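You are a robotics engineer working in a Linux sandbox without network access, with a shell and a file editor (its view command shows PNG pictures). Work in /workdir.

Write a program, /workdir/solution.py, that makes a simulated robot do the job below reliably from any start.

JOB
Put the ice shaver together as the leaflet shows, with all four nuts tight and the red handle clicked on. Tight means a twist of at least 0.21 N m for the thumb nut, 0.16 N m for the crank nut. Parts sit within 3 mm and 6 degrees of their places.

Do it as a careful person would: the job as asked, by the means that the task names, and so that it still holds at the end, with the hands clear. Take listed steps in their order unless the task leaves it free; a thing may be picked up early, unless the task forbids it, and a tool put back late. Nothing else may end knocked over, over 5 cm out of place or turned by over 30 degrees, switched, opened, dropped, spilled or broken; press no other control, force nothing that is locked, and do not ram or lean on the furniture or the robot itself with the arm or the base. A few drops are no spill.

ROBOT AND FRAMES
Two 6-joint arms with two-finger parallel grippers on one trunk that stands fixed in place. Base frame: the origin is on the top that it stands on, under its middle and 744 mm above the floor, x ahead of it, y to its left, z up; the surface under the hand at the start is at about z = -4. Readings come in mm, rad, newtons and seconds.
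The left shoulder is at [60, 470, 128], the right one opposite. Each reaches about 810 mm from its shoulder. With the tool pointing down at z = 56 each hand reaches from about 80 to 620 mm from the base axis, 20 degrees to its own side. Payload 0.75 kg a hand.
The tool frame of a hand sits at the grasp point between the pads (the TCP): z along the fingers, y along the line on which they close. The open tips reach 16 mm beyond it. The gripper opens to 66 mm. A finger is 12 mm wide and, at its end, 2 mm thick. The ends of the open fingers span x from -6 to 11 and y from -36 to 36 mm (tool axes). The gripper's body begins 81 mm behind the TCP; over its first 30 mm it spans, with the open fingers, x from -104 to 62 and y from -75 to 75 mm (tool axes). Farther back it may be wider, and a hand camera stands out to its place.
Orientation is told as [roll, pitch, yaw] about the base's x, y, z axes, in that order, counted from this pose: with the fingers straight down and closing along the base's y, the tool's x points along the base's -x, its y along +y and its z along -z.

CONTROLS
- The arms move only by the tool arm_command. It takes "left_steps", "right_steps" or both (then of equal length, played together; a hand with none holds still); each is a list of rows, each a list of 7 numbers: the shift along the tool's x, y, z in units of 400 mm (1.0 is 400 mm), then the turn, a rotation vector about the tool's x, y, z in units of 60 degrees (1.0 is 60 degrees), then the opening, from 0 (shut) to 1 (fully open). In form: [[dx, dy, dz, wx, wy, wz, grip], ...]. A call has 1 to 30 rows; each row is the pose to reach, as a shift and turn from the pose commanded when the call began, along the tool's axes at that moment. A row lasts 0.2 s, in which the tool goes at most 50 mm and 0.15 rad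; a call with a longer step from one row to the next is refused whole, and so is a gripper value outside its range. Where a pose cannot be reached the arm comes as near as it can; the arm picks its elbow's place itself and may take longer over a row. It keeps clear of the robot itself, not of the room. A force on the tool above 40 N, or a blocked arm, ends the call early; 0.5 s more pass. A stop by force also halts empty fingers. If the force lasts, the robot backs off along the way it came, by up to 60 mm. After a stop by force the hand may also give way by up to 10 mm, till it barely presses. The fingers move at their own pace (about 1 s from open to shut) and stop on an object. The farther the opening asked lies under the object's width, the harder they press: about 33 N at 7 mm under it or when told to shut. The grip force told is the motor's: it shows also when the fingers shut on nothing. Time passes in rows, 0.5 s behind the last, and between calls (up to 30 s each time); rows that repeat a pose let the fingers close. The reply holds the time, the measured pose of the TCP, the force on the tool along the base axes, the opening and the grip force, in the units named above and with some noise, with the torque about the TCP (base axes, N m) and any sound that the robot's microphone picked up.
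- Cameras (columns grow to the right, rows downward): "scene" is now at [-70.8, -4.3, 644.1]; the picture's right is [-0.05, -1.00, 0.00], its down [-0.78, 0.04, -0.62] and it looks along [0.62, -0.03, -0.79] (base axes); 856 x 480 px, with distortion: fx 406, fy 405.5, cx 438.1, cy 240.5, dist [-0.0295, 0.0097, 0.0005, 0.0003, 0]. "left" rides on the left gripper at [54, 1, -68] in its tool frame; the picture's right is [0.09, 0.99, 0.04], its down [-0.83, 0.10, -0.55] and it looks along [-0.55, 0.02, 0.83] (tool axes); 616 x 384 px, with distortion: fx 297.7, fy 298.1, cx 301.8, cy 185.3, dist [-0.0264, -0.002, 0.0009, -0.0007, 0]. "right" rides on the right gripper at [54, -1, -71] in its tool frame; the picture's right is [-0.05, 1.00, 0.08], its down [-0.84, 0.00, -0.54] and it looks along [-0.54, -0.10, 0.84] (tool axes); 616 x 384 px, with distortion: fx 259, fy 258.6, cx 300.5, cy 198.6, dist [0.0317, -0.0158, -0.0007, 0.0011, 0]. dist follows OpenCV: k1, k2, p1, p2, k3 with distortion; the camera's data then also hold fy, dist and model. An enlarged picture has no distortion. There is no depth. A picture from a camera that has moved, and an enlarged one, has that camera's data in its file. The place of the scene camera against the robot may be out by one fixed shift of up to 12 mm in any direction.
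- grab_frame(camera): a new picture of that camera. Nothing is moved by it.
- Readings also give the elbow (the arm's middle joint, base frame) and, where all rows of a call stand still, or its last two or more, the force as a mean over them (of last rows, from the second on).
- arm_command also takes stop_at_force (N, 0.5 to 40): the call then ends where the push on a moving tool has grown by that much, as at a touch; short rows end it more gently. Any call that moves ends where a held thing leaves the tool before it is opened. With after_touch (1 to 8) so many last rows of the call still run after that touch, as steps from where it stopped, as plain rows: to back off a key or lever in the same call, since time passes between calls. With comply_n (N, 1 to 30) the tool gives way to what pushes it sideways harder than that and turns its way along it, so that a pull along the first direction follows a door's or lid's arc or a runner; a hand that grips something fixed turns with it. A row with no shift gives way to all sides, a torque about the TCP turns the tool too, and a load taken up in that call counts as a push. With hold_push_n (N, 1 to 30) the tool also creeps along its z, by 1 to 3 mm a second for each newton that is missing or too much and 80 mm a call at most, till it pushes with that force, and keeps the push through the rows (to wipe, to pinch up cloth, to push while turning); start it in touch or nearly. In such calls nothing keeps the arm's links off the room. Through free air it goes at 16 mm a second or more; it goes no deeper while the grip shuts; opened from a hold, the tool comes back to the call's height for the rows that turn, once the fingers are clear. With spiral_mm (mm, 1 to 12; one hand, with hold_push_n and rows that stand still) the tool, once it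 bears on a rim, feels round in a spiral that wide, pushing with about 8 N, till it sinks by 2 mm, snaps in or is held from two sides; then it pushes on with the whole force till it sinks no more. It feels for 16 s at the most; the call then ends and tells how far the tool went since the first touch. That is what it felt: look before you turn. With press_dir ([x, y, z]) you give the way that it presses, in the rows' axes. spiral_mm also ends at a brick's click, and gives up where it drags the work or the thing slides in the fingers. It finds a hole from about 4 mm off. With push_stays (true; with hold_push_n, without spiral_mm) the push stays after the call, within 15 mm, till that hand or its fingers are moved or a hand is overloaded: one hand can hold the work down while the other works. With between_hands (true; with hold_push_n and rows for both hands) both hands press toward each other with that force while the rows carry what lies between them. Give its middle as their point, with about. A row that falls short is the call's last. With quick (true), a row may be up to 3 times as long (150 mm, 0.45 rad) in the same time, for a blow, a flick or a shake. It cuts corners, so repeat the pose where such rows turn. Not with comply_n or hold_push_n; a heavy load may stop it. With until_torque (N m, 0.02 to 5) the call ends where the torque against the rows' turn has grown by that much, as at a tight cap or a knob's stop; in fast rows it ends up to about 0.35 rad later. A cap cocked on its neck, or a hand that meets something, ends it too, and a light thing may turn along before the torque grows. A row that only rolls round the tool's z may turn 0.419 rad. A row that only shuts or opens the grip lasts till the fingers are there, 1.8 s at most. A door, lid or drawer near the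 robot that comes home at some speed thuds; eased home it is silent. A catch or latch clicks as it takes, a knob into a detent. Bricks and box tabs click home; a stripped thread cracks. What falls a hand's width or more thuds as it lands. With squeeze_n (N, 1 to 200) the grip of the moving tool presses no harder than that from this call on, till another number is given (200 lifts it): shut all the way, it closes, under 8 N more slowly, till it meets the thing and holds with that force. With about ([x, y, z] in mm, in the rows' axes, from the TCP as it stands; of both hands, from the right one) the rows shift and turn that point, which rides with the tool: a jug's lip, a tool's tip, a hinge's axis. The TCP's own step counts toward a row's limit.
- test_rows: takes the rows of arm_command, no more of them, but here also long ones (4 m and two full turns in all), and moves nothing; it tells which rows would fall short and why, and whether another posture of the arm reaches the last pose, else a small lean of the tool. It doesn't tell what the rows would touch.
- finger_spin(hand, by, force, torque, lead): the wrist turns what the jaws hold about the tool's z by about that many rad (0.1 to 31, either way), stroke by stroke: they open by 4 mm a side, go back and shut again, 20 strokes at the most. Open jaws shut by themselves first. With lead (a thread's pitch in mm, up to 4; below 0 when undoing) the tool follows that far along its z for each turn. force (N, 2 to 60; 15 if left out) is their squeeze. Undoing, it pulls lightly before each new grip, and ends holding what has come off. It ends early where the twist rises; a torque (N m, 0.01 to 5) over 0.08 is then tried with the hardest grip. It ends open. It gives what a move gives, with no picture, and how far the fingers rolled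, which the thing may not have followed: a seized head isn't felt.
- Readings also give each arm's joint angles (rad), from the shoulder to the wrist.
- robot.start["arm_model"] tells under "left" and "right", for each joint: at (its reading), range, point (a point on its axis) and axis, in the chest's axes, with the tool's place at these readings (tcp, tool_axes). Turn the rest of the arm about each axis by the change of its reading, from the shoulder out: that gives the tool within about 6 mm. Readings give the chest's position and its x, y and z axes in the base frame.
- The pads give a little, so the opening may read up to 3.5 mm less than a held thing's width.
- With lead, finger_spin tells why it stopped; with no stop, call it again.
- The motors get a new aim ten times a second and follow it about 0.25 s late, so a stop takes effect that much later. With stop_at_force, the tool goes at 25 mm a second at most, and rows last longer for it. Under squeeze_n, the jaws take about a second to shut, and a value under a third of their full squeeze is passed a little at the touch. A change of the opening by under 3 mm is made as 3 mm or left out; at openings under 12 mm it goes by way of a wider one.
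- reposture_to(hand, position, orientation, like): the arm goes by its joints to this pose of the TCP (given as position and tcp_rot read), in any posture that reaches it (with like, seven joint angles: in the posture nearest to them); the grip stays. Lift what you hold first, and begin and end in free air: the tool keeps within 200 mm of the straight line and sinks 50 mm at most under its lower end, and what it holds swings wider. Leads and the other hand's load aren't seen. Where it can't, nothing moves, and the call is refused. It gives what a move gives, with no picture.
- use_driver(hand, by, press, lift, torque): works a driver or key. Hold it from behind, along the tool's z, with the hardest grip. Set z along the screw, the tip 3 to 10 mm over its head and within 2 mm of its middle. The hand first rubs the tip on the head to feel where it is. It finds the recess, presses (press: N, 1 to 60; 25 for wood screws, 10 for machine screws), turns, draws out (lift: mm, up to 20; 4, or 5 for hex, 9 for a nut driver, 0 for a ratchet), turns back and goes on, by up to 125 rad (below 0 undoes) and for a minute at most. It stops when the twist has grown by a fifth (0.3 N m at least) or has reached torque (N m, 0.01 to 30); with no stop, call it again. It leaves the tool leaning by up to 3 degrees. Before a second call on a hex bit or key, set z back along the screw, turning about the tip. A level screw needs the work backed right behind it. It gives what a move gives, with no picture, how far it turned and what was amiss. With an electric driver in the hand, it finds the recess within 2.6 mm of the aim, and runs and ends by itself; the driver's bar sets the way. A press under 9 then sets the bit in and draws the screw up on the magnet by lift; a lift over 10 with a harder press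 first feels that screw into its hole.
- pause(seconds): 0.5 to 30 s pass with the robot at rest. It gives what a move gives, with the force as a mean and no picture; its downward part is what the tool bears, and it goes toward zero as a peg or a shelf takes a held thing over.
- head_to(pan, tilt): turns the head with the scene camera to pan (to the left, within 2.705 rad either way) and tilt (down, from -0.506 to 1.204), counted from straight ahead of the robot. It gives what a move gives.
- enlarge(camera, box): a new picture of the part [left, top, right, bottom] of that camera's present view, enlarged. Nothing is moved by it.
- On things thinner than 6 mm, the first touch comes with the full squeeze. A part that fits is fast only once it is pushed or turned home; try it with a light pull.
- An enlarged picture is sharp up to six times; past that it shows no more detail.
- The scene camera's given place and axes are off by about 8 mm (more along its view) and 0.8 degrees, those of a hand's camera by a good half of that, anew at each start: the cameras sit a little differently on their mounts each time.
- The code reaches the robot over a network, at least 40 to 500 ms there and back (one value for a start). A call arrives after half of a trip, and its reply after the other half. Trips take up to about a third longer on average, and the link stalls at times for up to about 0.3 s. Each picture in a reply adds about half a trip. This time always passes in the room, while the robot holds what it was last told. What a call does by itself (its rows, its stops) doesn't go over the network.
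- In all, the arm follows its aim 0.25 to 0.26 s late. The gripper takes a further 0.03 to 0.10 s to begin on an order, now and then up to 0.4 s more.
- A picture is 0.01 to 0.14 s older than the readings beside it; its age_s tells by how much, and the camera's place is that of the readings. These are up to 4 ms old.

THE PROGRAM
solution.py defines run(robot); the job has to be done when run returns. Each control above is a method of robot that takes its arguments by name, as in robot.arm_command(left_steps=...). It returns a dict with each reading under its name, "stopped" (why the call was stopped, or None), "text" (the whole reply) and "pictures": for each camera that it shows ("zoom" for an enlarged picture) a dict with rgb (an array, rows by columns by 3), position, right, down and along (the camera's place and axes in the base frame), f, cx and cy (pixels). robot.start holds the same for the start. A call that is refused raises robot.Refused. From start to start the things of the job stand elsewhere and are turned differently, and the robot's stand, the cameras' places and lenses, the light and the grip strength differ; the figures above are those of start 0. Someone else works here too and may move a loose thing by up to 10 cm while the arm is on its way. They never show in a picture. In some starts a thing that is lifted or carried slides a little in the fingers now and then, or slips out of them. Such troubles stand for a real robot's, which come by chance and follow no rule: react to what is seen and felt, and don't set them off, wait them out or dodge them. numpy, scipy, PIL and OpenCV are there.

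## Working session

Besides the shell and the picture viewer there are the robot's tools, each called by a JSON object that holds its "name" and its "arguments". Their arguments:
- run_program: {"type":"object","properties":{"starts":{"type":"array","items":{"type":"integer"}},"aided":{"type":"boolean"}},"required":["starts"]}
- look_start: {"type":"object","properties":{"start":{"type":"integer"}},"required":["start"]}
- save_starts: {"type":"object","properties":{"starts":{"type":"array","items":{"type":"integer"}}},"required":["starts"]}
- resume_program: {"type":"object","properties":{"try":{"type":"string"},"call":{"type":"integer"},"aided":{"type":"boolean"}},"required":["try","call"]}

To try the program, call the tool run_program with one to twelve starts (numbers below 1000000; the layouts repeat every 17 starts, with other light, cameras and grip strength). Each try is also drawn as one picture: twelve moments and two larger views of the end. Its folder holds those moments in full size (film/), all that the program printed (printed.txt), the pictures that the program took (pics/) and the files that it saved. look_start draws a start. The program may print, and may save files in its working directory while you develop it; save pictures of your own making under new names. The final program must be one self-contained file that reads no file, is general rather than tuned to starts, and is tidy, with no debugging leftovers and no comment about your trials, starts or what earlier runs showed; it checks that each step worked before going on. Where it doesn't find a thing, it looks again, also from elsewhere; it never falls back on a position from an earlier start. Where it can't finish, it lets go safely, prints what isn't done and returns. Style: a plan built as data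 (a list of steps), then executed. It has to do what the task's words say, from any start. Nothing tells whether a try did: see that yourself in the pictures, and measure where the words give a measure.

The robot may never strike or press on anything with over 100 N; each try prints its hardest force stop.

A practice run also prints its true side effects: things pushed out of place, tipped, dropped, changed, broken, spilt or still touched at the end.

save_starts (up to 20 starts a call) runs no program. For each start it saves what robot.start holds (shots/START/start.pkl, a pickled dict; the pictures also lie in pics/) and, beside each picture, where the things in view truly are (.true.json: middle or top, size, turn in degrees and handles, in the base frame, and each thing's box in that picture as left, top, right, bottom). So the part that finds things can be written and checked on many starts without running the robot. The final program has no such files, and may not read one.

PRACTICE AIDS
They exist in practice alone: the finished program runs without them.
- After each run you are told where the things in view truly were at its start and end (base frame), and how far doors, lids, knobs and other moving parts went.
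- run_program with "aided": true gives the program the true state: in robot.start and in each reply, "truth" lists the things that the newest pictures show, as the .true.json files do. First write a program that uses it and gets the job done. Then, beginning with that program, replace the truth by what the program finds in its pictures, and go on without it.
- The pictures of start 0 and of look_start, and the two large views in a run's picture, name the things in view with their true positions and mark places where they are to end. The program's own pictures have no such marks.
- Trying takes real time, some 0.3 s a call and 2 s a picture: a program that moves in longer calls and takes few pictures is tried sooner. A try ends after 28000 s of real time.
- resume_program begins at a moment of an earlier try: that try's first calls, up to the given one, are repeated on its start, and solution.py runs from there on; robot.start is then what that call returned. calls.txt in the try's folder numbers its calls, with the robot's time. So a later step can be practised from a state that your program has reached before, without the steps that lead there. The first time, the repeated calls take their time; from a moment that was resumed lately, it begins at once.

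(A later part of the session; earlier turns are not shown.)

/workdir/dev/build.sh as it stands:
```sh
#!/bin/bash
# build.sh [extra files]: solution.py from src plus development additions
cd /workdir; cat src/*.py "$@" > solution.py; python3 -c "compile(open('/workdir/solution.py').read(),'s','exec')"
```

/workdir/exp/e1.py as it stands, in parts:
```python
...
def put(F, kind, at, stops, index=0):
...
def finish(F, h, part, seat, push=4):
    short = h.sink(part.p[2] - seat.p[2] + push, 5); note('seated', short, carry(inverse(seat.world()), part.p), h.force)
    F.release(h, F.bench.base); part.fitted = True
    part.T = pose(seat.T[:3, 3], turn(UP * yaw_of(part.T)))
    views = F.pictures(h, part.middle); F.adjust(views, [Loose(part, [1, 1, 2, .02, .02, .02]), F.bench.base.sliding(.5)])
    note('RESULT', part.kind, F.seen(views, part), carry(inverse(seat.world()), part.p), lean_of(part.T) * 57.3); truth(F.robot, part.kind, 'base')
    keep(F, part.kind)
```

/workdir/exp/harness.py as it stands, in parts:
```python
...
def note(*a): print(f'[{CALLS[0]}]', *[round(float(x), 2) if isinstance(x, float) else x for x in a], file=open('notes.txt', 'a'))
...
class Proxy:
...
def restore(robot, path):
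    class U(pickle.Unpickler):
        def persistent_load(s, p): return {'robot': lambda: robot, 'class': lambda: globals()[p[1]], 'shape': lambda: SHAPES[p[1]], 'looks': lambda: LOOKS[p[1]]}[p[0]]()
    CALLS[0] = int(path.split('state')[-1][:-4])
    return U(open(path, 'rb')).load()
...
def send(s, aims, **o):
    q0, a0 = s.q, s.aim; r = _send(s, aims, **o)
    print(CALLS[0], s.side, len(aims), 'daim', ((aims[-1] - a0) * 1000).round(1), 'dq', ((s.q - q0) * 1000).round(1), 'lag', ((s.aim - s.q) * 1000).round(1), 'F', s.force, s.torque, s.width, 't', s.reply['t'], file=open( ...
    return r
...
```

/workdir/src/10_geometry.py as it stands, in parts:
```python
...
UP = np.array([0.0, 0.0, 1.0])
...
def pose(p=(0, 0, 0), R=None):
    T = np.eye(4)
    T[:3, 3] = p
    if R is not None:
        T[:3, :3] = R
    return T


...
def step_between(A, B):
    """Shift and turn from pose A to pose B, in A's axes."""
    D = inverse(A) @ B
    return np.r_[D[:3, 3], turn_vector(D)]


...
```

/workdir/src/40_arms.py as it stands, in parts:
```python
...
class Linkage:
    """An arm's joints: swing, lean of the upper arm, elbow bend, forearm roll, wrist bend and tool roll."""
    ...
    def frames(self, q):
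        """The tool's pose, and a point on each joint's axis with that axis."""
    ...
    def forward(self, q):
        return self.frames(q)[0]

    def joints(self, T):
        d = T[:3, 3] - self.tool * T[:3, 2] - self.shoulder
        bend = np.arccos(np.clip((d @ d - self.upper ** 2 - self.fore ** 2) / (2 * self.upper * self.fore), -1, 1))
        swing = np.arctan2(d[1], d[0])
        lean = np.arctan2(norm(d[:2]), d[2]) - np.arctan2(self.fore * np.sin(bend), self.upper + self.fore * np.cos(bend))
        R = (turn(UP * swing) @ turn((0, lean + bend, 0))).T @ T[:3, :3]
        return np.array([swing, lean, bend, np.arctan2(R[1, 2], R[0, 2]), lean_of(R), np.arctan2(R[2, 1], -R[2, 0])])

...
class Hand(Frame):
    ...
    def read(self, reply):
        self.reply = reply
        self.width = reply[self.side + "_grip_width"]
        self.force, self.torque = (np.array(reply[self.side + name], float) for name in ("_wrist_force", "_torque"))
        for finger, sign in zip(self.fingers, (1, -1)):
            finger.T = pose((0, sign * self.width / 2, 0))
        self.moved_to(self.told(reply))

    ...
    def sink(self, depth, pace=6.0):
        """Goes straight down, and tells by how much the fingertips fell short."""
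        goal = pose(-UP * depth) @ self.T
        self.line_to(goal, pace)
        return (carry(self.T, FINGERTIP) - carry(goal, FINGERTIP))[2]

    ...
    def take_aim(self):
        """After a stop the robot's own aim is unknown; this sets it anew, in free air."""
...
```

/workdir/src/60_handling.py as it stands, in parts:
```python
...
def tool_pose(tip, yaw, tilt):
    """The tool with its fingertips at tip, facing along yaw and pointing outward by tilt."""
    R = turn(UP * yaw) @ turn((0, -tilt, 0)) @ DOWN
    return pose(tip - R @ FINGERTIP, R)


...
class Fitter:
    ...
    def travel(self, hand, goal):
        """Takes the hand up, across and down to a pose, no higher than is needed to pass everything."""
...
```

View /workdir/runs/009_start16/o0064.jpg

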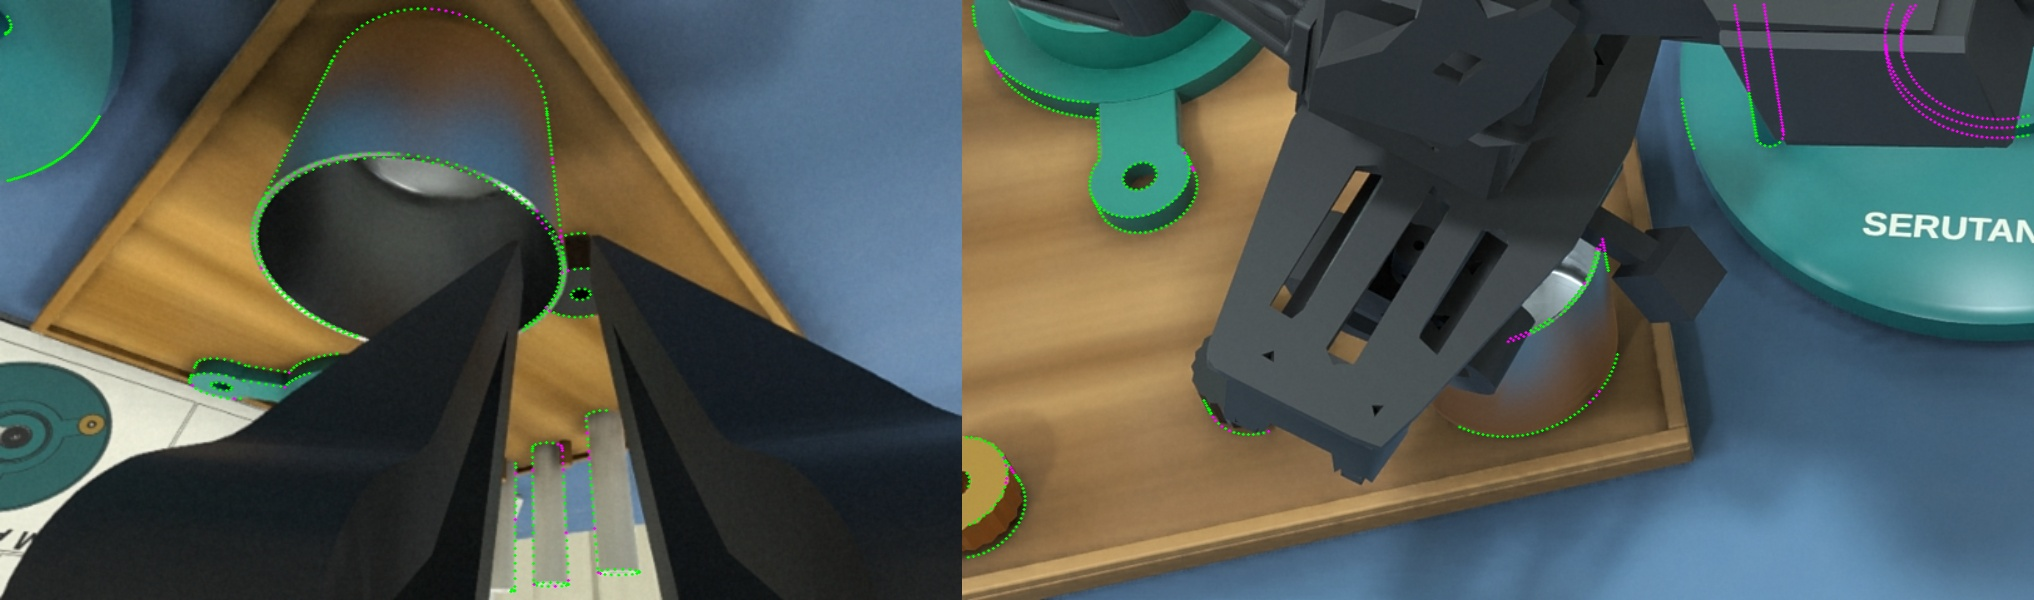

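```bash
cd /workdir; cat > exp/r.py <<'E'
def run(robot):
    robot = Proxy(robot); F = restore(robot,'/workdir/runs/009_start16/state55.pkl')
    try: finish(F, *put(F, 'cup', (0, 0, 15), (5,)))
    except Trouble as e: note(e)
E
dev/build.sh exp/harness.py exp/e1.py exp/r.py
```

```text
(no output)
```

{"name": "resume_program", "arguments": {"try": "009_start16", "call": 55, "aided": true}}

```text
start 16: the program ran to its end; ended at 116 s after 17 calls; force stops 0; side effects: the hand isn't clear of shaver cup; picture: runs/010_start16/film.png
truly, at the start (base frame, mm): shaver base middle [384.0, -79.0, 55.0], turned -104.0 degrees; steel ice cup middle [309.0, 69.0, 31.0], turned -121.0 degrees; shaver leg middle [470.0, 309.0, 45.0], turned -155.0 degrees; shaver leg middle [424.0, 298.0, 45.0], turned -117.0 degrees; shaver leg middle [368.0, 272.0, 45.0], turned -110.0 degrees; shaver deck middle [436.0, 174.0, 18.0], turned 93.0 degrees; grating disc middle [457.0, -280.0, 13.0], turned -127.0 degrees; ice chamber middle [461.0, -383.0, 36.0], turned -100.0 degrees; spiked pusher middle [461.0, -450.0, 64.0], turned 128.0 degrees; chamber head middle [385.0, -363.0, 16.0], turned -113.0 degrees; brass bush middle [392.0, -276.0, 16.0], turned -91.0 degrees; crank arm middle [327.0, -303.0, 26.0], turned -89.0 degrees; thumb nut middle [281.0, 274.0, 12.0], turned -50.0 degrees; thumb nut middle [284.0, 215.0, 12.0], turned 155.0 degrees; thumb nut middle [333.0, -381.0, 12.0], turned 33.0 degrees; crank nut middle [308.0, 140.0, 12.0], turned 139.0 degrees
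truly, at the end (base frame, mm): shaver base middle [384.0, -79.0, 55.0], turned -104.0 degrees; steel ice cup middle [308.0, 67.0, 31.0], turned -125.0 degrees; shaver leg middle [470.0, 309.0, 45.0], turned -155.0 degrees; shaver leg middle [424.0, 298.0, 45.0], turned -117.0 degrees; shaver leg middle [368.0, 272.0, 45.0], turned -110.0 degrees; shaver deck middle [436.0, 174.0, 18.0], turned 94.0 degrees; grating disc middle [457.0, -280.0, 13.0], turned -127.0 degrees; ice chamber middle [461.0, -383.0, 36.0], turned -100.0 degrees; spiked pusher middle [461.0, -450.0, 64.0], turned 128.0 degrees; crank arm middle [327.0, -303.0, 26.0], turned -89.0 degrees; thumb nut middle [281.0, 274.0, 12.0], turned -50.0 degrees; thumb nut middle [284.0, 215.0, 12.0], turned 155.0 degrees; crank nut middle [308.0, 140.0, 12.0], turned 139.0 degrees; frame parts board middle [385.0, 177.0, 9.0], turned -86.0 degrees; napkin middle [321.0, 456.0, 16.0], its own corners [[323.0, 437.0, -3.0], [363.0, 364.0, 7.0], [340.0, 348.0, -3.0], [214.0, 540.0, -3.0]], 31% lying open; leaflet middle [627.0, 204.0, 129.0], turned -88.0 degrees
```

```bash
cd /workdir; d=$(ls -d runs/* | tail -1); cat $d/notes.txt $d/moves.txt
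```

```text
[55] choose right cup 2.5 [20. 60. 45.]
[61]   fit right[-0.1 -0.7 0.6 0.1 0.3 -0.1] cup[ 0.1 -0.  0.4 0. -0.  0. ]
[61] seen cup 0.65
[64]   fit right[ 0. -0.2 0.4 -0.  0.1 -0.1] cup[ 0.4 -0. -0.2 0. -0.  0. ]
[64] seen cup 0.63
[69] at grasp -4.5 [ 1.68 -3.05  4.16  0.9   1.18  0.01]
[70] gripped 3.1 1.0 24.3
[72] the fingers missed the cup
56 right 1 daim [0. 0. 0. 0. 0. 0.] dq [-0.8 -1.9  2.3  1.8  1.8 -0.5] lag [ 16.    1.1   0.7 -18.5   3.7  14.2] F [2.3 2.2 2.6] [ 0.08 -0.07 -0.1 ] 13.3 t 96.6
58 right 30 daim [ 1299.8  1335.1 -1512.3   -92.7  -153.3   233.5] dq [ 1317.1  1329.3 -1501.9  -117.   -144.1   239.6] lag [-1.3  6.9 -9.8  5.9 -5.6  8.1] F [ -3.9 -13.2  -5.5] [-0.12 -0.04  0.04] 13.3 t 103.8
59 right 8 daim [ -18.3   19.5  485.1    3.  -490.2   32.2] dq [ -16.7   22.8  468.1    0.9 -489.8   38.9] lag [-2.9  3.6  7.2  7.9 -6.   1.4] F [0.4 3.  3.6] [-0.12  0.01 -0.05] 13.3 t 106.0
62 right 3 daim [   0.4   16.7   84.1   -2.5 -103.9    6.8] dq [  -0.7   13.9   83.9   -3.9 -100.7    9.8] lag [ -1.7   4.8   8.9   8.7 -12.   -1.1] F [1.1 3.3 3.6] [-0.16 -0.03 -0.04] 13.3 t 107.6
65 right 1 daim [ 0.   0.   0.   1.7 -3.7 -6.7] dq [ 0.2 -0.1  1.5 -0.8 -3.9  1.5] lag [ -1.8   5.1   6.7   9.7 -12.6  -7.8] F [0.  1.6 3.3] [-0.13  0.01 -0.03] 13.3 t 108.7
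66 right 1 daim [ 0.   0.   0.  -0.7 -1.8 -2.4] dq [-0.3  3.9  0.   1.8  0.6 -5.8] lag [ -1.5   1.3   6.7   7.2 -15.1  -4.3] F [-1.4 -5.7  1.3] [ 0.01  0.11 -0.14] 13.3 t 109.5
67 right 1 daim [ 0.   0.   0.   0.7 -1.5  9.8] dq [ 1.2  1.6 -0.5 -1.4 -2.7  5.9] lag [ -2.7  -0.4   7.2   9.4 -13.8  -0.4] F [-2.3 -4.5  1.5] [-0.14  0.05  0.06] 13.3 t 110.3
68 right 1 daim [ 0.   0.   0.  -4.   0.3 -5.2] dq [-0.4 -0.2  3.2 -0.5 -9.1 -1.3] lag [-2.3 -0.2  4.   6.  -4.4 -4.4] F [-0.4  0.8  1.8] [-0.05  0.08 -0.05] 13.3 t 111.0
69 right 3 daim [ -0.4  23.8  24.1  -9.9 -31.3  11.1] dq [ -1.4  25.   10.1 -12.  -23.2   8.4] lag [ -1.3  -1.4  18.1   8.  -12.4  -1.7] F [1.  2.4 3.1] [-0.1  -0.02 -0.01] 13.3 t 112.3
70 right 1 daim [0. 0. 0. 0. 0. 0.] dq [ 1.4 -1.2  5.2  1.7 -8.2  1.1] lag [-2.7 -0.2 12.9  6.3 -4.2 -2.8] F [-1.2 -1.6  3.1] [0.13 0.1  0.  ] 3.1 t 113.2
71 right 1 daim [0. 0. 0. 0. 0. 0.] dq [ 0.2  1.  -1.3 -0.8  2.4  0.4] lag [-2.9 -1.2 14.2  7.1 -6.6 -3.2] F [-0.6  3.2  2.9] [-0.1   0.01 -0.1 ] 13.3 t 114.2
72 right 4 daim [   7.8  -47.3 -107.9    3.3  131.   -12.9] dq [  1.7 -20.3 -89.2   1.8 129.7  -4.6] lag [  3.2 -28.3  -4.5   8.5  -5.3 -11.6] F [-0.1  1.  -5.1] [ 0.08 -0.07 -0.14] 13.3 t 115.6
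```

```bash
cd /workdir; cat > exp/r.py <<'E'
def run(robot):
    robot = Proxy(robot); F = restore(robot,'/workdir/runs/009_start16/state55.pkl'); h=F.right
    F.travel(h,tool_pose(np.array([330,-100,220.]),.9,.17)); h.sink(30)
    def rep(tag,T0): note(tag, step_between(T0,h.linkage.forward(h.q))*[1,1,1,1000,1000,1000], 'lag',((h.aim-h.q)*1000).round(1))
    T0=h.linkage.forward(h.aim)
    rep('after',T0)
    for i in range(5): h.read(robot.pause(seconds=.5 if i<3 else 3)); rep('pause',T0)
    for i in range(5): h.send([h.aim]); rep('zero',T0)
    for i in range(2): h.send([h.aim]*5); rep('zero5',T0)
    for j in (3,4):
        for d in [2]*6+[-2]*6:
            h.send([h.aim+np.eye(6)[j]*d/1000]); rep(f'j{j} {d}',T0)
    for j in (1,):
        for d in [.5]*6+[-.5]*6:
            h.send([h.linkage.joints(h.linkage.forward(h.aim)@pose(np.eye(3)[j]*d))]); rep(f'c{j} {d}',T0)
    h.aim_known=False; T0=h.linkage.forward(h.q); h.take_aim(); rep('repost',T0); note(h.reply['text'])
    for i in range(3): h.send([h.aim]); rep('zero',T0)
E
dev/build.sh exp/harness.py exp/e1.py exp/r.py
```

```text
(no output)
```

{"name": "resume_program", "arguments": {"try": "009_start16", "call": 55}}

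```text
start 16: the program ran to its end; ended at 149 s after 55 calls; force stops 0; side effects: none; picture: runs/011_start16/film.png
truly, at the start (base frame, mm): shaver base middle [384.0, -79.0, 55.0], turned -104.0 degrees; steel ice cup middle [309.0, 69.0, 31.0], turned -121.0 degrees; shaver leg middle [470.0, 309.0, 45.0], turned -155.0 degrees; shaver leg middle [424.0, 298.0, 45.0], turned -117.0 degrees; shaver leg middle [368.0, 272.0, 45.0], turned -110.0 degrees; shaver deck middle [436.0, 174.0, 18.0], turned 93.0 degrees; grating disc middle [457.0, -280.0, 13.0], turned -127.0 degrees; ice chamber middle [461.0, -383.0, 36.0], turned -100.0 degrees; spiked pusher middle [461.0, -450.0, 64.0], turned 128.0 degrees; chamber head middle [385.0, -363.0, 16.0], turned -113.0 degrees; brass bush middle [392.0, -276.0, 16.0], turned -91.0 degrees; crank arm middle [327.0, -303.0, 26.0], turned -89.0 degrees; thumb nut middle [281.0, 274.0, 12.0], turned -50.0 degrees; thumb nut middle [284.0, 215.0, 12.0], turned 155.0 degrees; thumb nut middle [333.0, -381.0, 12.0], turned 33.0 degrees; crank nut middle [308.0, 140.0, 12.0], turned 139.0 degrees
truly, at the end (base frame, mm): shaver base middle [384.0, -79.0, 55.0], turned -104.0 degrees; steel ice cup middle [309.0, 69.0, 31.0], turned -121.0 degrees; shaver leg middle [470.0, 309.0, 45.0], turned -155.0 degrees; shaver leg middle [424.0, 298.0, 45.0], turned -117.0 degrees; shaver leg middle [368.0, 272.0, 45.0], turned -110.0 degrees; shaver deck middle [436.0, 174.0, 18.0], turned 93.0 degrees; grating disc middle [457.0, -280.0, 13.0], turned -127.0 degrees; ice chamber middle [461.0, -383.0, 36.0], turned -100.0 degrees; spiked pusher middle [461.0, -450.0, 64.0], turned 128.0 degrees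; chamber head middle [385.0, -363.0, 16.0], turned -113.0 degrees; brass bush middle [392.0, -276.0, 16.0], turned -91.0 degrees; crank arm middle [327.0, -303.0, 26.0], turned -89.0 degrees; thumb nut middle [281.0, 274.0, 12.0], turned -50.0 degrees; thumb nut middle [284.0, 215.0, 12.0], turned 155.0 degrees; thumb nut middle [333.0, -381.0, 12.0], turned 33.0 degrees; crank nut middle [308.0, 140.0, 12.0], turned 139.0 degrees
```

```bash
cd /workdir; d=$(ls -d runs/* | tail -1); cat $d/notes.txt | grep -v '^left\|^chest'
```

```text
[58] after [-0.88  1.48  4.56  3.98  7.94 -9.36] lag [ -4.4 -12.4   3.4   4.4   0.5   3.5]
[59] pause [-0.84  1.34  4.66  3.98  7.94 -9.36] lag [ -4.1 -12.3   2.9   4.3   0.9   3.8]
[60] pause [-0.84  1.34  4.66  3.98  7.94 -9.36] lag [ -4.1 -12.3   2.9   4.3   0.9   3.8]
[61] pause [-0.84  1.34  4.66  3.98  7.94 -9.36] lag [ -4.1 -12.3   2.9   4.3   0.9   3.8]
[62] pause [-0.84  1.34  4.66  3.98  7.94 -9.36] lag [ -4.1 -12.3   2.9   4.3   0.9   3.8]
[63] pause [-0.84  1.34  4.66  3.98  7.94 -9.36] lag [ -4.1 -12.3   2.9   4.3   0.9   3.8]
[64] zero [-0.84  1.34  4.66  3.98  7.94 -9.36] lag [ -4.1 -12.3   2.9   4.3   0.9   3.8]
[65] zero [-0.84  1.34  4.66  3.98  7.94 -9.36] lag [ -4.1 -12.3   2.9   4.3   0.9   3.8]
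[66] zero [-0.84  1.34  4.66  3.98  7.94 -9.36] lag [ -4.1 -12.3   2.9   4.3   0.9   3.8]
[67] zero [-0.84  1.34  4.66  3.98  7.94 -9.36] lag [ -4.1 -12.3   2.9   4.3   0.9   3.8]
[68] zero [-0.84  1.34  4.66  3.98  7.94 -9.36] lag [ -4.1 -12.3   2.9   4.3   0.9   3.8]
[69] zero5 [-0.84  1.34  4.66  3.98  7.94 -9.36] lag [ -4.1 -12.3   2.9   4.3   0.9   3.8]
[70] zero5 [-0.84  1.34  4.66  3.98  7.94 -9.36] lag [ -4.1 -12.3   2.9   4.3   0.9   3.8]
[71] j3 2 [-0.84  1.34  4.66  3.57  8.08 -6.41] lag [ -3.9 -12.4   3.1   5.9   0.7   1.2]
[72] j3 2 [-0.84  1.34  4.66  3.57  8.08 -6.41] lag [ -3.9 -12.4   3.1   7.9   0.7   1.2]
[73] j3 2 [-0.84  1.34  4.66  3.57  8.08 -6.41] lag [ -3.9 -12.4   3.1   9.9   0.7   1.2]
[74] j3 2 [-0.74  2.64  4.68 -6.64  8.28 -2.45] lag [ -2.1 -12.    2.5   1.1   1.6   1.3]
[75] j3 2 [-0.68  2.72  4.66 -8.64  8.28 -2.44] lag [ -1.4 -11.7   2.1   0.9   1.9   2.5]
[76] j3 2 [-0.68  2.72  4.66 -8.64  8.28 -2.44] lag [ -1.4 -11.7   2.1   2.9   1.9   2.5]
[77] j3 -2 [-0.68  2.72  4.66 -8.64  8.28 -2.44] lag [ -1.4 -11.7   2.1   0.9   1.9   2.5]
[78] j3 -2 [-0.68  2.72  4.66 -8.64  8.28 -2.44] lag [ -1.4 -11.7   2.1  -1.1   1.9   2.5]
[79] j3 -2 [-0.28  2.07  4.71 -2.83 10.23 -3.53] lag [ -2.6 -11.8   2.1   2.9  -0.4   1.1]
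[80] j3 -2 [-0.36  1.98  4.63 -2.83 10.23 -3.53] lag [ -2.4 -12.    2.7   0.8  -0.8   1.3]
[81] j3 -2 [-0.36  1.98  4.63 -2.83 10.23 -3.53] lag [ -2.4 -12.    2.7  -1.2  -0.8   1.3]
[82] j3 -2 [-0.36  1.98  4.63 -2.83 10.23 -3.53] lag [ -2.4 -12.    2.7  -3.2  -0.8   1.3]
[83] j4 2 [-0.15  1.16  5.03  0.36 10.27 -2.57] lag [ -1.9 -11.6   0.7   0.    2.5   0.1]
[84] j4 2 [-0.09  0.74  5.04  2.76 10.36 -0.62] lag [ -2.1 -11.5   0.5   2.5   4.3  -2.6]
[85] j4 2 [ 0.24  0.86  4.97  0.76 12.36 -0.7 ] lag [ -1.4 -11.6   0.9   0.1   4.2  -1.3]
[86] j4 2 [ 0.48  0.97  5.12  0.76 14.35 -0.79] lag [ -1.6 -12.3   1.5   0.    4.3  -1.4]
[87] j4 2 [ 0.85  0.96  5.14  0.76 14.35 -0.79] lag [ -1.6 -11.   -0.6   0.    7.1  -1.5]
[88] j4 2 [ 3.4   0.62  5.25  3.13 26.43  0.61] lag [ -2.  -10.7  -1.6   1.5  -2.4  -3.6]
[89] j4 -2 [ 2.48  0.63  5.03  2.76 22.34 -1.17] lag [ -1.8 -10.9  -0.6   1.4  -1.2  -1.6]
[90] j4 -2 [ 2.48  0.63  5.03  2.76 22.34 -1.17] lag [ -1.8 -10.9  -0.6   1.4  -3.2  -1.6]
[91] j4 -2 [ 2.52  0.49  5.13  2.76 22.34 -1.17] lag [ -1.5 -10.8  -1.    1.4  -4.8  -1.2]
[92] j4 -2 [ 2.31  0.39  5.07  2.76 21.35 -1.12] lag [ -1.2 -10.7  -0.8   1.4  -6.   -1. ]
[93] j4 -2 [ 2.31  0.39  5.07  2.76 21.35 -1.12] lag [ -1.2 -10.7  -0.8   1.4  -8.   -1. ]
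[94] j4 -2 [ 2.31  0.39  5.07  2.76 21.35 -1.12] lag [ -1.2 -10.7  -0.8   1.4 -10.   -1. ]
[95] c1 0.5 [ 2.25  0.31  5.09  4.76 21.34 -1.14] lag [ -0.8 -10.9  -0.6   3.3 -10.2  -1. ]
[96] c1 0.5 [ 2.25  0.31  5.09  4.76 21.34 -1.14] lag [  0.5 -10.8  -0.7   3.1 -10.2   0.3]
[97] c1 0.5 [ 2.25  0.31  5.09  4.76 21.34 -1.14] lag [  1.7 -10.6  -0.9   2.8 -10.1   1.5]
[98] c1 0.5 [ 2.25  0.31  5.09  4.76 21.34 -1.14] lag [  2.9 -10.5  -1.    2.6 -10.    2.8]
[99] c1 0.5 [ 2.25  0.31  5.09  4.76 21.34 -1.14] lag [  4.1 -10.3  -1.1   2.3 -10.    4. ]
[100] c1 0.5 [ 2.24  0.81  5.07  4.76 21.34 -1.14] lag [  4.1 -10.3  -1.1   2.3 -10.1   4. ]
[101] c1 -0.5 [ 2.24  0.81  5.07  4.76 21.34 -1.14] lag [  2.9 -10.5  -0.9   2.5 -10.1   2.8]
[102] c1 -0.5 [ 2.24  0.81  5.07  4.76 21.34 -1.14] lag [  1.7 -10.6  -0.8   2.8 -10.2   1.5]
[103] c1 -0.5 [ 2.24  0.81  5.07  4.76 21.34 -1.14] lag [  0.5 -10.8  -0.7   3.  -10.2   0.3]
[104] c1 -0.5 [ 2.24  0.81  5.07  4.76 21.34 -1.14] lag [ -0.8 -10.9  -0.5   3.3 -10.3  -1. ]
[105] c1 -0.5 [ 2.24  0.81  5.07  4.76 21.34 -1.14] lag [ -2.  -11.   -0.4   3.5 -10.3  -2.2]
[106] c1 -0.5 [ 2.24  0.81  5.07  4.76 21.34 -1.14] lag [ -3.2 -11.2  -0.3   3.8 -10.4  -3.5]
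[107] repost [ 0.01 -0.14  3.36  0.    4.99 -0.24] lag [ 1.  -5.7 -2.5 -0.5  3.3  0.8]
[107] t: 147.2
right_position: [308.3, -98.0, 205.3]
right_tcp_rot: [-0.049, -0.176, 0.937]
right_wrist_force: [0.8, 0.9, 2.8]
right_torque: [0.08, -0.02, 0.02]
right_grip_width: 66.0
right_grip_force: 0.0
right_joint angles: [1.011, 0.183, 0.0, 1.422, -0.063, 1.367, 0.084]
right_elbow: [119.8, -374.0, 412.1]
head pan, tilt: [-0.169, 0.942]
[108] zero [ 0.02 -0.14  3.46 -0.    6.99 -0.34] lag [ 1.1 -7.1 -0.8 -0.7  0.9  1.1]
[109] zero [ 0.02 -0.14  3.46 -0.    6.99 -0.34] lag [ 1.1 -7.1 -0.8 -0.7  0.9  1.1]
[110] zero [ 0.02 -0.14  3.46 -0.    6.99 -0.34] lag [ 1.1 -7.1 -0.8 -0.7  0.9  1.1]
```

```bash
cd /workdir; cat > dev/t.py <<'E'
exec(open('/workdir/dev/tools.py').read())
import re
L=Linkage(pickle.load(open('/workdir/shots/16/start.pkl','rb')),'right')
T,P,A=L.frames(np.array([1.011,.379,1.226,-.063,1.367,.084]))
for l in open('runs/011_start16/moves.txt'):
    v=[np.array(x.split(),float) for x in re.findall(r'\[([^\]]*)\]',l)]
    tau=np.cross(A,T[:3,3]-P)@v[3]/1000+A@v[4]
    print(l.split()[0],'dq',v[1],'lag',v[2],'tau',-tau)
E
python3 dev/t.py | sed 's/  */ /g' | column -t -s '[' | cut -c1-170
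```

```text
bash: column: command not found
```

```bash
cd /workdir; python3 dev/t.py
```

```text
56 dq [1084.1  866.4 -805.6  -60.3 -208.   175.4] lag [ 1.5  5.5 -6.6 -0.4 -7.7  7.1] tau [ 0.19 -1.57 -3.84 -0.04 -2.21  0.09]
57 dq [ -3.7  -9.7  74.7   0.6 -70.1   2.7] lag [ -5.3 -10.9   2.8   5.2  -1.2   5.7] tau [-0.64  0.88  3.79 -0.06  2.42  0.08]
58 dq [  -1.9   -1.7  108.     0.5 -103.3    4.6] lag [ -4.4 -12.4   3.4   4.4   0.5   3.5] tau [-0.22  0.46  3.15  0.06  2.12  0.06]
64 dq [0. 0. 0. 0. 0. 0.] lag [ -4.1 -12.3   2.9   4.3   0.9   3.8] tau [-0.13  0.44  3.03  0.1   2.    0.07]
65 dq [0. 0. 0. 0. 0. 0.] lag [ -4.1 -12.3   2.9   4.3   0.9   3.8] tau [-0.43  0.94  3.43  0.    2.07  0.08]
66 dq [0. 0. 0. 0. 0. 0.] lag [ -4.1 -12.3   2.9   4.3   0.9   3.8] tau [0.   0.75 3.63 0.16 2.32 0.06]
67 dq [0. 0. 0. 0. 0. 0.] lag [ -4.1 -12.3   2.9   4.3   0.9   3.8] tau [-0.67  0.19  2.83 -0.15  1.98  0.05]
68 dq [0. 0. 0. 0. 0. 0.] lag [ -4.1 -12.3   2.9   4.3   0.9   3.8] tau [-0.44  0.37  3.2   0.01  2.2   0.04]
69 dq [0. 0. 0. 0. 0. 0.] lag [ -4.1 -12.3   2.9   4.3   0.9   3.8] tau [-0.19  0.67  3.31  0.12  2.13  0.08]
70 dq [0. 0. 0. 0. 0. 0.] lag [ -4.1 -12.3   2.9   4.3   0.9   3.8] tau [-0.11  0.85  3.11  0.09  1.88  0.04]
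71 dq [-0.2  0.1 -0.1  0.5  0.2  2.6] lag [ -3.9 -12.4   3.1   5.9   0.7   1.2] tau [-0.22  0.45  2.95  0.05  1.99  0.11]
72 dq [0. 0. 0. 0. 0. 0.] lag [ -3.9 -12.4   3.1   7.9   0.7   1.2] tau [0.27 0.34 2.88 0.26 2.01 0.08]
73 dq [0. 0. 0. 0. 0. 0.] lag [ -3.9 -12.4   3.1   9.9   0.7   1.2] tau [-0.31 -0.09  2.6   0.    2.    0.09]
74 dq [-1.8 -0.4  0.6 10.8 -0.9 -0.1] lag [ -2.1 -12.    2.5   1.1   1.6   1.3] tau [-0.6  -0.3   2.04 -0.17  1.78 -0.03]
75 dq [-0.8 -0.3  0.4  2.2 -0.3 -1.2] lag [ -1.4 -11.7   2.1   0.9   1.9   2.5] tau [-0.19 -0.26  1.85 -0.    1.62 -0.08]
76 dq [0. 0. 0. 0. 0. 0.] lag [ -1.4 -11.7   2.1   2.9   1.9   2.5] tau [-0.26  0.12  2.41 -0.04  1.85 -0.02]
77 dq [0. 0. 0. 0. 0. 0.] lag [ -1.4 -11.7   2.1   0.9   1.9   2.5] tau [-0.35 -0.05  1.76 -0.1   1.42 -0.08]
78 dq [0. 0. 0. 0. 0. 0.] lag [ -1.4 -11.7   2.1  -1.1   1.9   2.5] tau [-0.18  0.1   1.87 -0.03  1.44 -0.09]
79 dq [ 1.2  0.1  0.  -6.   2.3  1.4] lag [ -2.6 -11.8   2.1   2.9  -0.4   1.1] tau [ 0.04 -0.29  1.36 -0.01  1.24 -0.04]
80 dq [-0.2  0.2 -0.6  0.   0.4 -0.2] lag [ -2.4 -12.    2.7   0.8  -0.8   1.3] tau [-0.22  0.44  2.72 -0.09  1.79 -0.03]
81 dq [0. 0. 0. 0. 0. 0.] lag [ -2.4 -12.    2.7  -1.2  -0.8   1.3] tau [-0.01 -0.32  1.49  0.01  1.36 -0.04]
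82 dq [0. 0. 0. 0. 0. 0.] lag [ -2.4 -12.    2.7  -3.2  -0.8   1.3] tau [ 0.38  0.32  2.43  0.17  1.63 -0.04]
83 dq [-0.5 -0.4  2.  -3.2 -1.3  1.3] lag [ -1.9 -11.6   0.7   0.    2.5   0.1] tau [-0.13  0.13  2.73  0.03  2.07  0.07]
84 dq [ 0.1 -0.1  0.2 -2.4  0.2  2.6] lag [ -2.1 -11.5   0.5   2.5   4.3  -2.6] tau [-0.25  0.79  3.56  0.03  2.25  0.1 ]
85 dq [-0.7  0.1 -0.4  2.3  2.1 -1.3] lag [ -1.4 -11.6   0.9   0.1   4.2  -1.3] tau [-0.22  0.05  2.67  0.03  2.09 -0.03]
86 dq [ 0.2  0.7 -0.6  0.1  1.9  0.1] lag [ -1.6 -12.3   1.5   0.    4.3  -1.4] tau [-0.59  0.5   3.4  -0.11  2.42 -0.03]
87 dq [ 0.  -1.2  2.  -0.  -0.8  0.1] lag [ -1.6 -11.   -0.6   0.    7.1  -1.5] tau [-0.27  0.24  3.11  0.01  2.25 -0.01]
88 dq [ 0.3 -0.3  1.1 -1.4 11.5  2.1] lag [ -2.  -10.7  -1.6   1.5  -2.4  -3.6] tau [-0.13 -0.75 -0.15 -0.14  0.35 -0.05]
89 dq [-0.2  0.2 -1.1  0.  -3.2 -2. ] lag [ -1.8 -10.9  -0.6   1.4  -1.2  -1.6] tau [ 0.1   0.09  2.43  0.07  1.74 -0.  ]
90 dq [0. 0. 0. 0. 0. 0.] lag [ -1.8 -10.9  -0.6   1.4  -3.2  -1.6] tau [-0.23  0.11  1.88 -0.07  1.34  0.06]
91 dq [-0.3 -0.1  0.5  0.1 -0.4 -0.3] lag [ -1.5 -10.8  -1.    1.4  -4.8  -1.2] tau [-0.07 -0.82  0.08 -0.06  0.47  0.04]
92 dq [-0.2 -0.  -0.2 -0.  -0.8 -0.2] lag [ -1.2 -10.7  -0.8   1.4  -6.   -1. ] tau [-0.43 -0.45  0.49 -0.25  0.52  0.  ]
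93 dq [0. 0. 0. 0. 0. 0.] lag [ -1.2 -10.7  -0.8   1.4  -8.   -1. ] tau [ 0.02 -0.71  0.65 -0.06  0.76  0.  ]
94 dq [0. 0. 0. 0. 0. 0.] lag [ -1.2 -10.7  -0.8   1.4 -10.   -1. ] tau [ 0.02 -1.21 -1.27 -0.09 -0.35  0.01]
95 dq [ 0.8  0.3 -0.3 -2.2  0.3  1.2] lag [ -0.8 -10.9  -0.6   3.3 -10.2  -1. ] tau [ 0.02 -0.85 -0.52 -0.03 -0.02  0.04]
96 dq [0. 0. 0. 0. 0. 0.] lag [  0.5 -10.8  -0.7   3.1 -10.2   0.3] tau [-0.13 -0.7  -0.51 -0.1  -0.03  0.06]
97 dq [0. 0. 0. 0. 0. 0.] lag [  1.7 -10.6  -0.9   2.8 -10.1   1.5] tau [ 0.09 -1.04 -0.59 -0.02  0.06  0.06]
98 dq [0. 0. 0. 0. 0. 0.] lag [  2.9 -10.5  -1.    2.6 -10.    2.8] tau [ 0.01 -1.44 -1.23 -0.06 -0.26  0.04]
99 dq [0. 0. 0. 0. 0. 0.] lag [  4.1 -10.3  -1.1   2.3 -10.    4. ] tau [ 0.31 -1.17 -0.54  0.12  0.17  0.06]
100 dq [ 1.2  0.1 -0.2 -0.2  0.1  1.2] lag [  4.1 -10.3  -1.1   2.3 -10.1   4. ] tau [ 0.35 -1.22 -1.51  0.1  -0.53  0.05]
101 dq [0. 0. 0. 0. 0. 0.] lag [  2.9 -10.5  -0.9   2.5 -10.1   2.8] tau [-0.07 -1.12 -1.39 -0.08 -0.49  0.1 ]
102 dq [0. 0. 0. 0. 0. 0.] lag [  1.7 -10.6  -0.8   2.8 -10.2   1.5] tau [ 0.27 -1.42 -0.93  0.09 -0.03  0.09]
103 dq [0. 0. 0. 0. 0. 0.] lag [  0.5 -10.8  -0.7   3.  -10.2   0.3] tau [-0.08 -1.13 -0.93 -0.06 -0.17  0.06]
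104 dq [0. 0. 0. 0. 0. 0.] lag [ -0.8 -10.9  -0.5   3.3 -10.3  -1. ] tau [ 0.   -1.31 -1.51 -0.07 -0.5   0.01]
105 dq [0. 0. 0. 0. 0. 0.] lag [ -2.  -11.   -0.4   3.5 -10.3  -2.2] tau [ 0.27 -1.46 -1.58  0.06 -0.45  0.01]
106 dq [0. 0. 0. 0. 0. 0.] lag [ -3.2 -11.2  -0.3   3.8 -10.4  -3.5] tau [-0.16 -1.05 -1.44 -0.13 -0.57  0.03]
108 dq [-0.1  1.4 -1.8  0.2  2.4 -0.2] lag [ 1.1 -7.1 -0.8 -0.7  0.9  1.1] tau [0.08 1.53 1.55 0.06 0.49 0.01]
109 dq [0. 0. 0. 0. 0. 0.] lag [ 1.1 -7.1 -0.8 -0.7  0.9  1.1] tau [ 0.06  1.95  1.85  0.08  0.48 -0.  ]
110 dq [0. 0. 0. 0. 0. 0.] lag [ 1.1 -7.1 -0.8 -0.7  0.9  1.1] tau [-0.21  1.16  1.27 -0.08  0.45 -0.02]
```

```bash
cd /workdir; cat > exp/r.py <<'E'
def run(robot):
    robot = Proxy(robot); F = restore(robot,'/workdir/runs/009_start16/state55.pkl'); h=F.right; L=h.linkage
    F.travel(h,tool_pose(np.array([330,-100,250.]),.9,.17)); h.sink(30); out={}
    def series(tag,steps,f,rep=1):
        rows=[(h.aim,h.q,h.force,h.torque)]
        for d in steps: h.send([f(d)]*rep); rows.append((h.aim,h.q,h.force,h.torque))
        out[tag]=rows
    series('q5',[2]*16+[-2]*16,lambda d:h.aim+np.eye(6)[4]*d/1000)
    series('q5 rep',[2]*10+[-2]*10,lambda d:h.aim+np.eye(6)[4]*d/1000,4)
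    series('q4',[2]*16+[-2]*16,lambda d:h.aim+np.eye(6)[3]*d/1000)
    series('q6',[2]*12,lambda d:h.aim+np.eye(6)[5]*d/1000)
    series('z',[-1]*20,lambda d:L.joints(pose(UP*d)@L.forward(h.aim)))
    series('r',[.6]*14+[-.6]*14,lambda d:L.joints(pose(np.array([.53,.85,0])*d)@L.forward(h.aim)))
    series('t',[.4]*16,lambda d:L.joints(pose(np.array([-.85,.53,0])*d)@L.forward(h.aim)))
    pickle.dump(out,open('log.pkl','wb'))
E
dev/build.sh exp/harness.py exp/e1.py exp/r.py
```

```text
(no output)
```

{"name": "resume_program", "arguments": {"try": "009_start16", "call": 55}}

```text
start 16: the program ran to its end; ended at 235 s after 163 calls; force stops 0; side effects: none; picture: runs/012_start16/film.png
truly, at the start (base frame, mm): shaver base middle [384.0, -79.0, 55.0], turned -104.0 degrees; steel ice cup middle [309.0, 69.0, 31.0], turned -121.0 degrees; shaver leg middle [470.0, 309.0, 45.0], turned -155.0 degrees; shaver leg middle [424.0, 298.0, 45.0], turned -117.0 degrees; shaver leg middle [368.0, 272.0, 45.0], turned -110.0 degrees; shaver deck middle [436.0, 174.0, 18.0], turned 93.0 degrees; grating disc middle [457.0, -280.0, 13.0], turned -127.0 degrees; ice chamber middle [461.0, -383.0, 36.0], turned -100.0 degrees; spiked pusher middle [461.0, -450.0, 64.0], turned 128.0 degrees; chamber head middle [385.0, -363.0, 16.0], turned -113.0 degrees; brass bush middle [392.0, -276.0, 16.0], turned -91.0 degrees; crank arm middle [327.0, -303.0, 26.0], turned -89.0 degrees; thumb nut middle [281.0, 274.0, 12.0], turned -50.0 degrees; thumb nut middle [284.0, 215.0, 12.0], turned 155.0 degrees; thumb nut middle [333.0, -381.0, 12.0], turned 33.0 degrees; crank nut middle [308.0, 140.0, 12.0], turned 139.0 degrees
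truly, at the end (base frame, mm): shaver base middle [384.0, -79.0, 55.0], turned -104.0 degrees; steel ice cup middle [309.0, 69.0, 31.0], turned -121.0 degrees; shaver leg middle [470.0, 309.0, 45.0], turned -155.0 degrees; shaver leg middle [424.0, 298.0, 45.0], turned -117.0 degrees; shaver leg middle [368.0, 272.0, 45.0], turned -110.0 degrees; shaver deck middle [436.0, 174.0, 18.0], turned 93.0 degrees; grating disc middle [457.0, -280.0, 13.0], turned -127.0 degrees; ice chamber middle [461.0, -383.0, 36.0], turned -100.0 degrees; spiked pusher middle [461.0, -450.0, 64.0], turned 128.0 degrees; chamber head middle [385.0, -363.0, 16.0], turned -113.0 degrees; brass bush middle [392.0, -276.0, 16.0], turned -91.0 degrees; crank arm middle [327.0, -303.0, 26.0], turned -89.0 degrees; thumb nut middle [281.0, 274.0, 12.0], turned -50.0 degrees; thumb nut middle [284.0, 215.0, 12.0], turned 155.0 degrees; thumb nut middle [333.0, -381.0, 12.0], turned 33.0 degrees; crank nut middle [308.0, 140.0, 12.0], turned 139.0 degrees
```

```bash
cd /workdir; d=$(ls -d runs/* | tail -1); cat > dev/t.py <<'E'
import pickle,sys,numpy as np
D=pickle.load(open(sys.argv[1]+'/log.pkl','rb'))
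for k,r in D.items():
    A=np.array([x[0] for x in r]); Q=np.array([x[1] for x in r]); print(k,'lag0',((A[0]-Q[0])*1000).round(1),'daim',((A[1]-A[0])*1000).round(1))
    for j in range(6):
        if np.ptp(Q[:,j])>.0025: print('  q%d'%(j+1),' '.join('%d'%round(v) for v in (Q[1:,j]-Q[0,j])*1000))
E
python3 dev/t.py $d
```

```text
q5 lag0 [ -3.7 -14.7   3.7   0.1  -1.9   4.1] daim [0. 0. 0. 0. 2. 0.]
  q2 0 -3 -3 -4 -6 -6 -6 -6 -5 -5 -6 -5 -5 -6 -6 -5 -5 -5 -5 -5 -5 -6 -5 -5 -5 -5 -5 -5 -5 -5 -4 -4
  q3 0 2 3 3 7 6 6 8 7 7 8 6 6 7 7 6 6 6 6 6 6 7 6 6 6 6 5 6 6 6 5 5
  q4 0 0 0 0 0 1 1 1 1 1 -6 -6 -6 -5 -5 -6 -6 -6 -6 -6 -6 -6 -6 -6 -6 -6 0 1 1 1 0 0
  q5 0 -1 -1 4 3 8 8 13 15 15 18 22 22 33 32 31 31 31 31 31 19 16 16 16 19 19 11 9 9 9 11 11
  q6 0 0 0 0 0 -1 -1 2 1 1 4 3 3 4 4 5 5 5 5 5 3 4 4 4 3 3 4 3 3 3 4 4
q5 rep lag0 [ -3.9 -10.2  -1.    0.  -12.8   0.5] daim [0. 0. 0. 0. 2. 0.]
  q3 2 1 1 1 1 3 1 1 1 0 0 0 1 1 1 1 1 1 2 2
  q4 0 1 1 1 1 -7 -6 -6 -6 -4 -4 -4 -6 -6 -6 -6 -6 -6 -7 -7
  q5 -3 -5 -5 -5 -5 -4 4 4 4 12 12 12 -2 -2 -2 -1 -1 -2 -10 -10
  q6 0 0 0 0 0 4 3 3 3 2 2 2 4 4 3 3 3 4 4 4
q4 lag0 [-4.3 -7.9 -3.4  7.4 -2.5 -3.2] daim [0. 0. 0. 2. 0. 0.]
  q1 -1 0 0 0 0 0 0 0 0 0 0 0 0 0 0 -1 -1 -1 -1 -1 -1 -1 -1 -2 -3 -2 -2 -2 -2 -2 -2 -3
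  q3 1 -2 -2 -2 0 0 0 0 -1 -1 1 1 1 1 1 0 0 0 -1 -1 0 0 0 -2 -1 1 1 1 0 0 0 -1
  q4 4 3 3 3 16 16 16 16 16 16 27 27 27 27 27 30 30 30 30 30 25 25 25 25 25 16 15 15 15 15 15 3
  q5 -5 -2 -2 -2 -3 -3 -3 -3 -3 -3 -3 -3 -2 -2 -2 0 -1 -1 0 0 1 1 1 4 4 -5 0 0 0 0 1 1
  q6 -2 1 1 1 -1 -1 -1 -1 -1 -1 -1 -1 -1 -1 -1 -1 -1 -1 -1 -1 -1 -1 -1 -2 -3 -3 -3 -3 -3 -3 -3 -4
q6 lag0 [-1.5 -7.7 -2.6  4.7 -3.   0.9] daim [0. 0. 0. 0. 0. 2.]
  q4 0 1 1 1 1 1 1 2 3 4 1 1
  q5 0 -2 -2 -2 -2 -2 -2 -2 -3 5 1 1
  q6 0 6 6 6 6 6 6 7 8 19 21 21
z lag0 [-2.8 -7.5 -2.7  3.6 -4.1  4.1] daim [ 0.  -0.3  3.7 -0.  -3.4  0.2]
  q3 -1 -1 -2 0 3 5 12 12 13 21 28 31 39 39 44 45 51 51 51 55
  q5 -2 -5 -2 -7 -14 -15 -22 -22 -24 -30 -33 -36 -42 -45 -49 -52 -56 -59 -59 -63
  q6 0 -2 3 5 5 3 3 4 4 4 4 4 4 5 3 3 3 3 6 6
r lag0 [ -1.4 -11.9  13.8   2.5  -9.2   3. ] daim [-0.   2.1 -2.9  0.   0.8 -0.1]
  q2 0 -1 -1 -1 0 0 -1 0 3 4 9 9 14 18 18 17 18 19 19 19 19 16 13 13 10 10 6 6
  q3 4 5 5 5 4 3 2 -2 -9 -9 -15 -17 -25 -28 -29 -27 -26 -27 -27 -21 -20 -11 -5 -5 -3 -2 4 4
  q5 -4 -4 -4 -4 -2 0 -1 2 4 4 6 8 11 11 8 6 6 7 7 5 5 0 -1 -1 0 -1 -4 -4
  q6 1 1 0 0 0 0 0 -1 0 0 -1 -1 1 1 0 0 0 2 2 2 2 2 2 2 2 2 0 0
t lag0 [ -1.  -18.3   9.5   1.8  -5.4   3.2] daim [ 1.   0.  -0.  -0.2  0.1  1. ]
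  q1 0 0 0 0 0 0 0 0 1 1 1 4 4 4 8 8
  q3 4 4 4 4 4 4 4 4 5 5 6 4 4 4 4 4
  q4 0 0 0 0 0 -1 -1 -1 1 1 1 0 -2 -2 -2 -2
  q5 -2 -2 -2 -2 -2 -2 -2 -2 -3 -3 -3 -2 1 1 1 1
  q6 0 0 0 0 0 5 5 5 7 7 7 9 10 10 14 14
```

```bash
cd /workdir; cat > exp/r.py <<'E'
def run(robot):
    robot = Proxy(robot); F = restore(robot,'/workdir/runs/009_start16/state55.pkl'); h=F.right; L=h.linkage
    F.travel(h,tool_pose(np.array([330,-100,250.]),.9,.17)); h.sink(30); out={}; I=np.eye(6)
    def series(tag,steps,f,kick):
        rows=[(h.aim,h.q,h.force,h.torque)]
        for d in steps: a=f(d); h.send([a+kick,a]); rows.append((h.aim,h.q,h.force,h.torque))
        out[tag]=rows
    series('q5',[2]*10+[-2]*10,lambda d:h.aim+I[4]*d/1000,I[5]*.05)
    series('q4',[2]*10+[-2]*10,lambda d:h.aim+I[3]*d/1000,I[5]*.05)
    series('q1',[1]*14,lambda d:h.aim+I[0]*d/1000,I[5]*.05)
    series('q5 by q2',[2]*10+[-2]*10,lambda d:h.aim+I[4]*d/1000,I[1]*.008)
    series('q4 by q2',[2]*10+[-2]*10,lambda d:h.aim+I[3]*d/1000,I[1]*.008)
    pickle.dump(out,open('log.pkl','wb'))
    rng=np.random.default_rng(0); T0=L.forward(h.aim); w=np.array([4,11,8,4,4,4])/1000
    for tag,amps,rep in (('fast5',np.linspace(5,1,12),1),('fast3',np.linspace(3,1,12),1),('slow2',np.linspace(2,.6,8),2)):
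        for k in range(5):
            T=pose(rng.uniform(-4,4,3))@T0; a=L.joints(T)
            h.send([a+w*A*(-1)**i for i,A in enumerate(amps) for _ in range(rep)]+[a])
            note(tag,((h.aim-h.q)*1000).round(1),L.forward(h.q)[:3,3]-T[:3,3])
E
dev/build.sh exp/harness.py exp/e1.py exp/r.py
```

```text
(no output)
```

{"name": "resume_program", "arguments": {"try": "009_start16", "call": 55}}

```text
start 16: the program crashed; ended at 193 s after 98 calls; force stops 0; side effects: none; picture: runs/013_start16/film.png
truly, at the start (base frame, mm): shaver base middle [384.0, -79.0, 55.0], turned -104.0 degrees; steel ice cup middle [309.0, 69.0, 31.0], turned -121.0 degrees; shaver leg middle [470.0, 309.0, 45.0], turned -155.0 degrees; shaver leg middle [424.0, 298.0, 45.0], turned -117.0 degrees; shaver leg middle [368.0, 272.0, 45.0], turned -110.0 degrees; shaver deck middle [436.0, 174.0, 18.0], turned 93.0 degrees; grating disc middle [457.0, -280.0, 13.0], turned -127.0 degrees; ice chamber middle [461.0, -383.0, 36.0], turned -100.0 degrees; spiked pusher middle [461.0, -450.0, 64.0], turned 128.0 degrees; chamber head middle [385.0, -363.0, 16.0], turned -113.0 degrees; brass bush middle [392.0, -276.0, 16.0], turned -91.0 degrees; crank arm middle [327.0, -303.0, 26.0], turned -89.0 degrees; thumb nut middle [281.0, 274.0, 12.0], turned -50.0 degrees; thumb nut middle [284.0, 215.0, 12.0], turned 155.0 degrees; thumb nut middle [333.0, -381.0, 12.0], turned 33.0 degrees; crank nut middle [308.0, 140.0, 12.0], turned 139.0 degrees
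truly, at the end (base frame, mm): shaver base middle [384.0, -79.0, 55.0], turned -104.0 degrees; steel ice cup middle [309.0, 69.0, 31.0], turned -121.0 degrees; shaver leg middle [470.0, 309.0, 45.0], turned -155.0 degrees; shaver leg middle [424.0, 298.0, 45.0], turned -117.0 degrees; shaver leg middle [368.0, 272.0, 45.0], turned -110.0 degrees; shaver deck middle [436.0, 174.0, 18.0], turned 93.0 degrees; grating disc middle [457.0, -280.0, 13.0], turned -127.0 degrees; ice chamber middle [461.0, -383.0, 36.0], turned -100.0 degrees; spiked pusher middle [461.0, -450.0, 64.0], turned 128.0 degrees; chamber head middle [385.0, -363.0, 16.0], turned -113.0 degrees; brass bush middle [392.0, -276.0, 16.0], turned -91.0 degrees; crank arm middle [327.0, -303.0, 26.0], turned -89.0 degrees; thumb nut middle [281.0, 274.0, 12.0], turned -50.0 degrees; thumb nut middle [284.0, 215.0, 12.0], turned 155.0 degrees; thumb nut middle [333.0, -381.0, 12.0], turned 33.0 degrees; crank nut middle [308.0, 140.0, 12.0], turned 139.0 degrees
Traceback (most recent call last):
  File "solution.py", line 1426, in run
    h.send([a+w*A*(-1)**i for i,A in enumerate(amps) for _ in range(rep)]+[a])
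    ~~~~~~^^^^^^^^^^^^^^^^^^^^^^^^^^^^^^^^^^^^^^^^^^^^^^^^^^^^^^^^^^^^^^^^^^^^
  File "solution.py", line 1371, in send
    q0, a0 = s.q, s.aim; r = _send(s, aims, **o)
                             ~~~~~^^^^^^^^^^^^^^
  File "solution.py", line 769, in send
    self.read(self.robot.arm_command(**{self.side + "_steps": rows.tolist()}, **options))
              ~~~~~~~~~~~~~~~~~~~~~~^^^^^^^^^^^^^^^^^^^^^^^^^^^^^^^^^^^^^^^^^^^^^^^^^^^^
  File "solution.py", line 1343, in call
    r = getattr(s.robot, name)(**k)
Refused: row 2 steps farther than a row can; nothing moved
```

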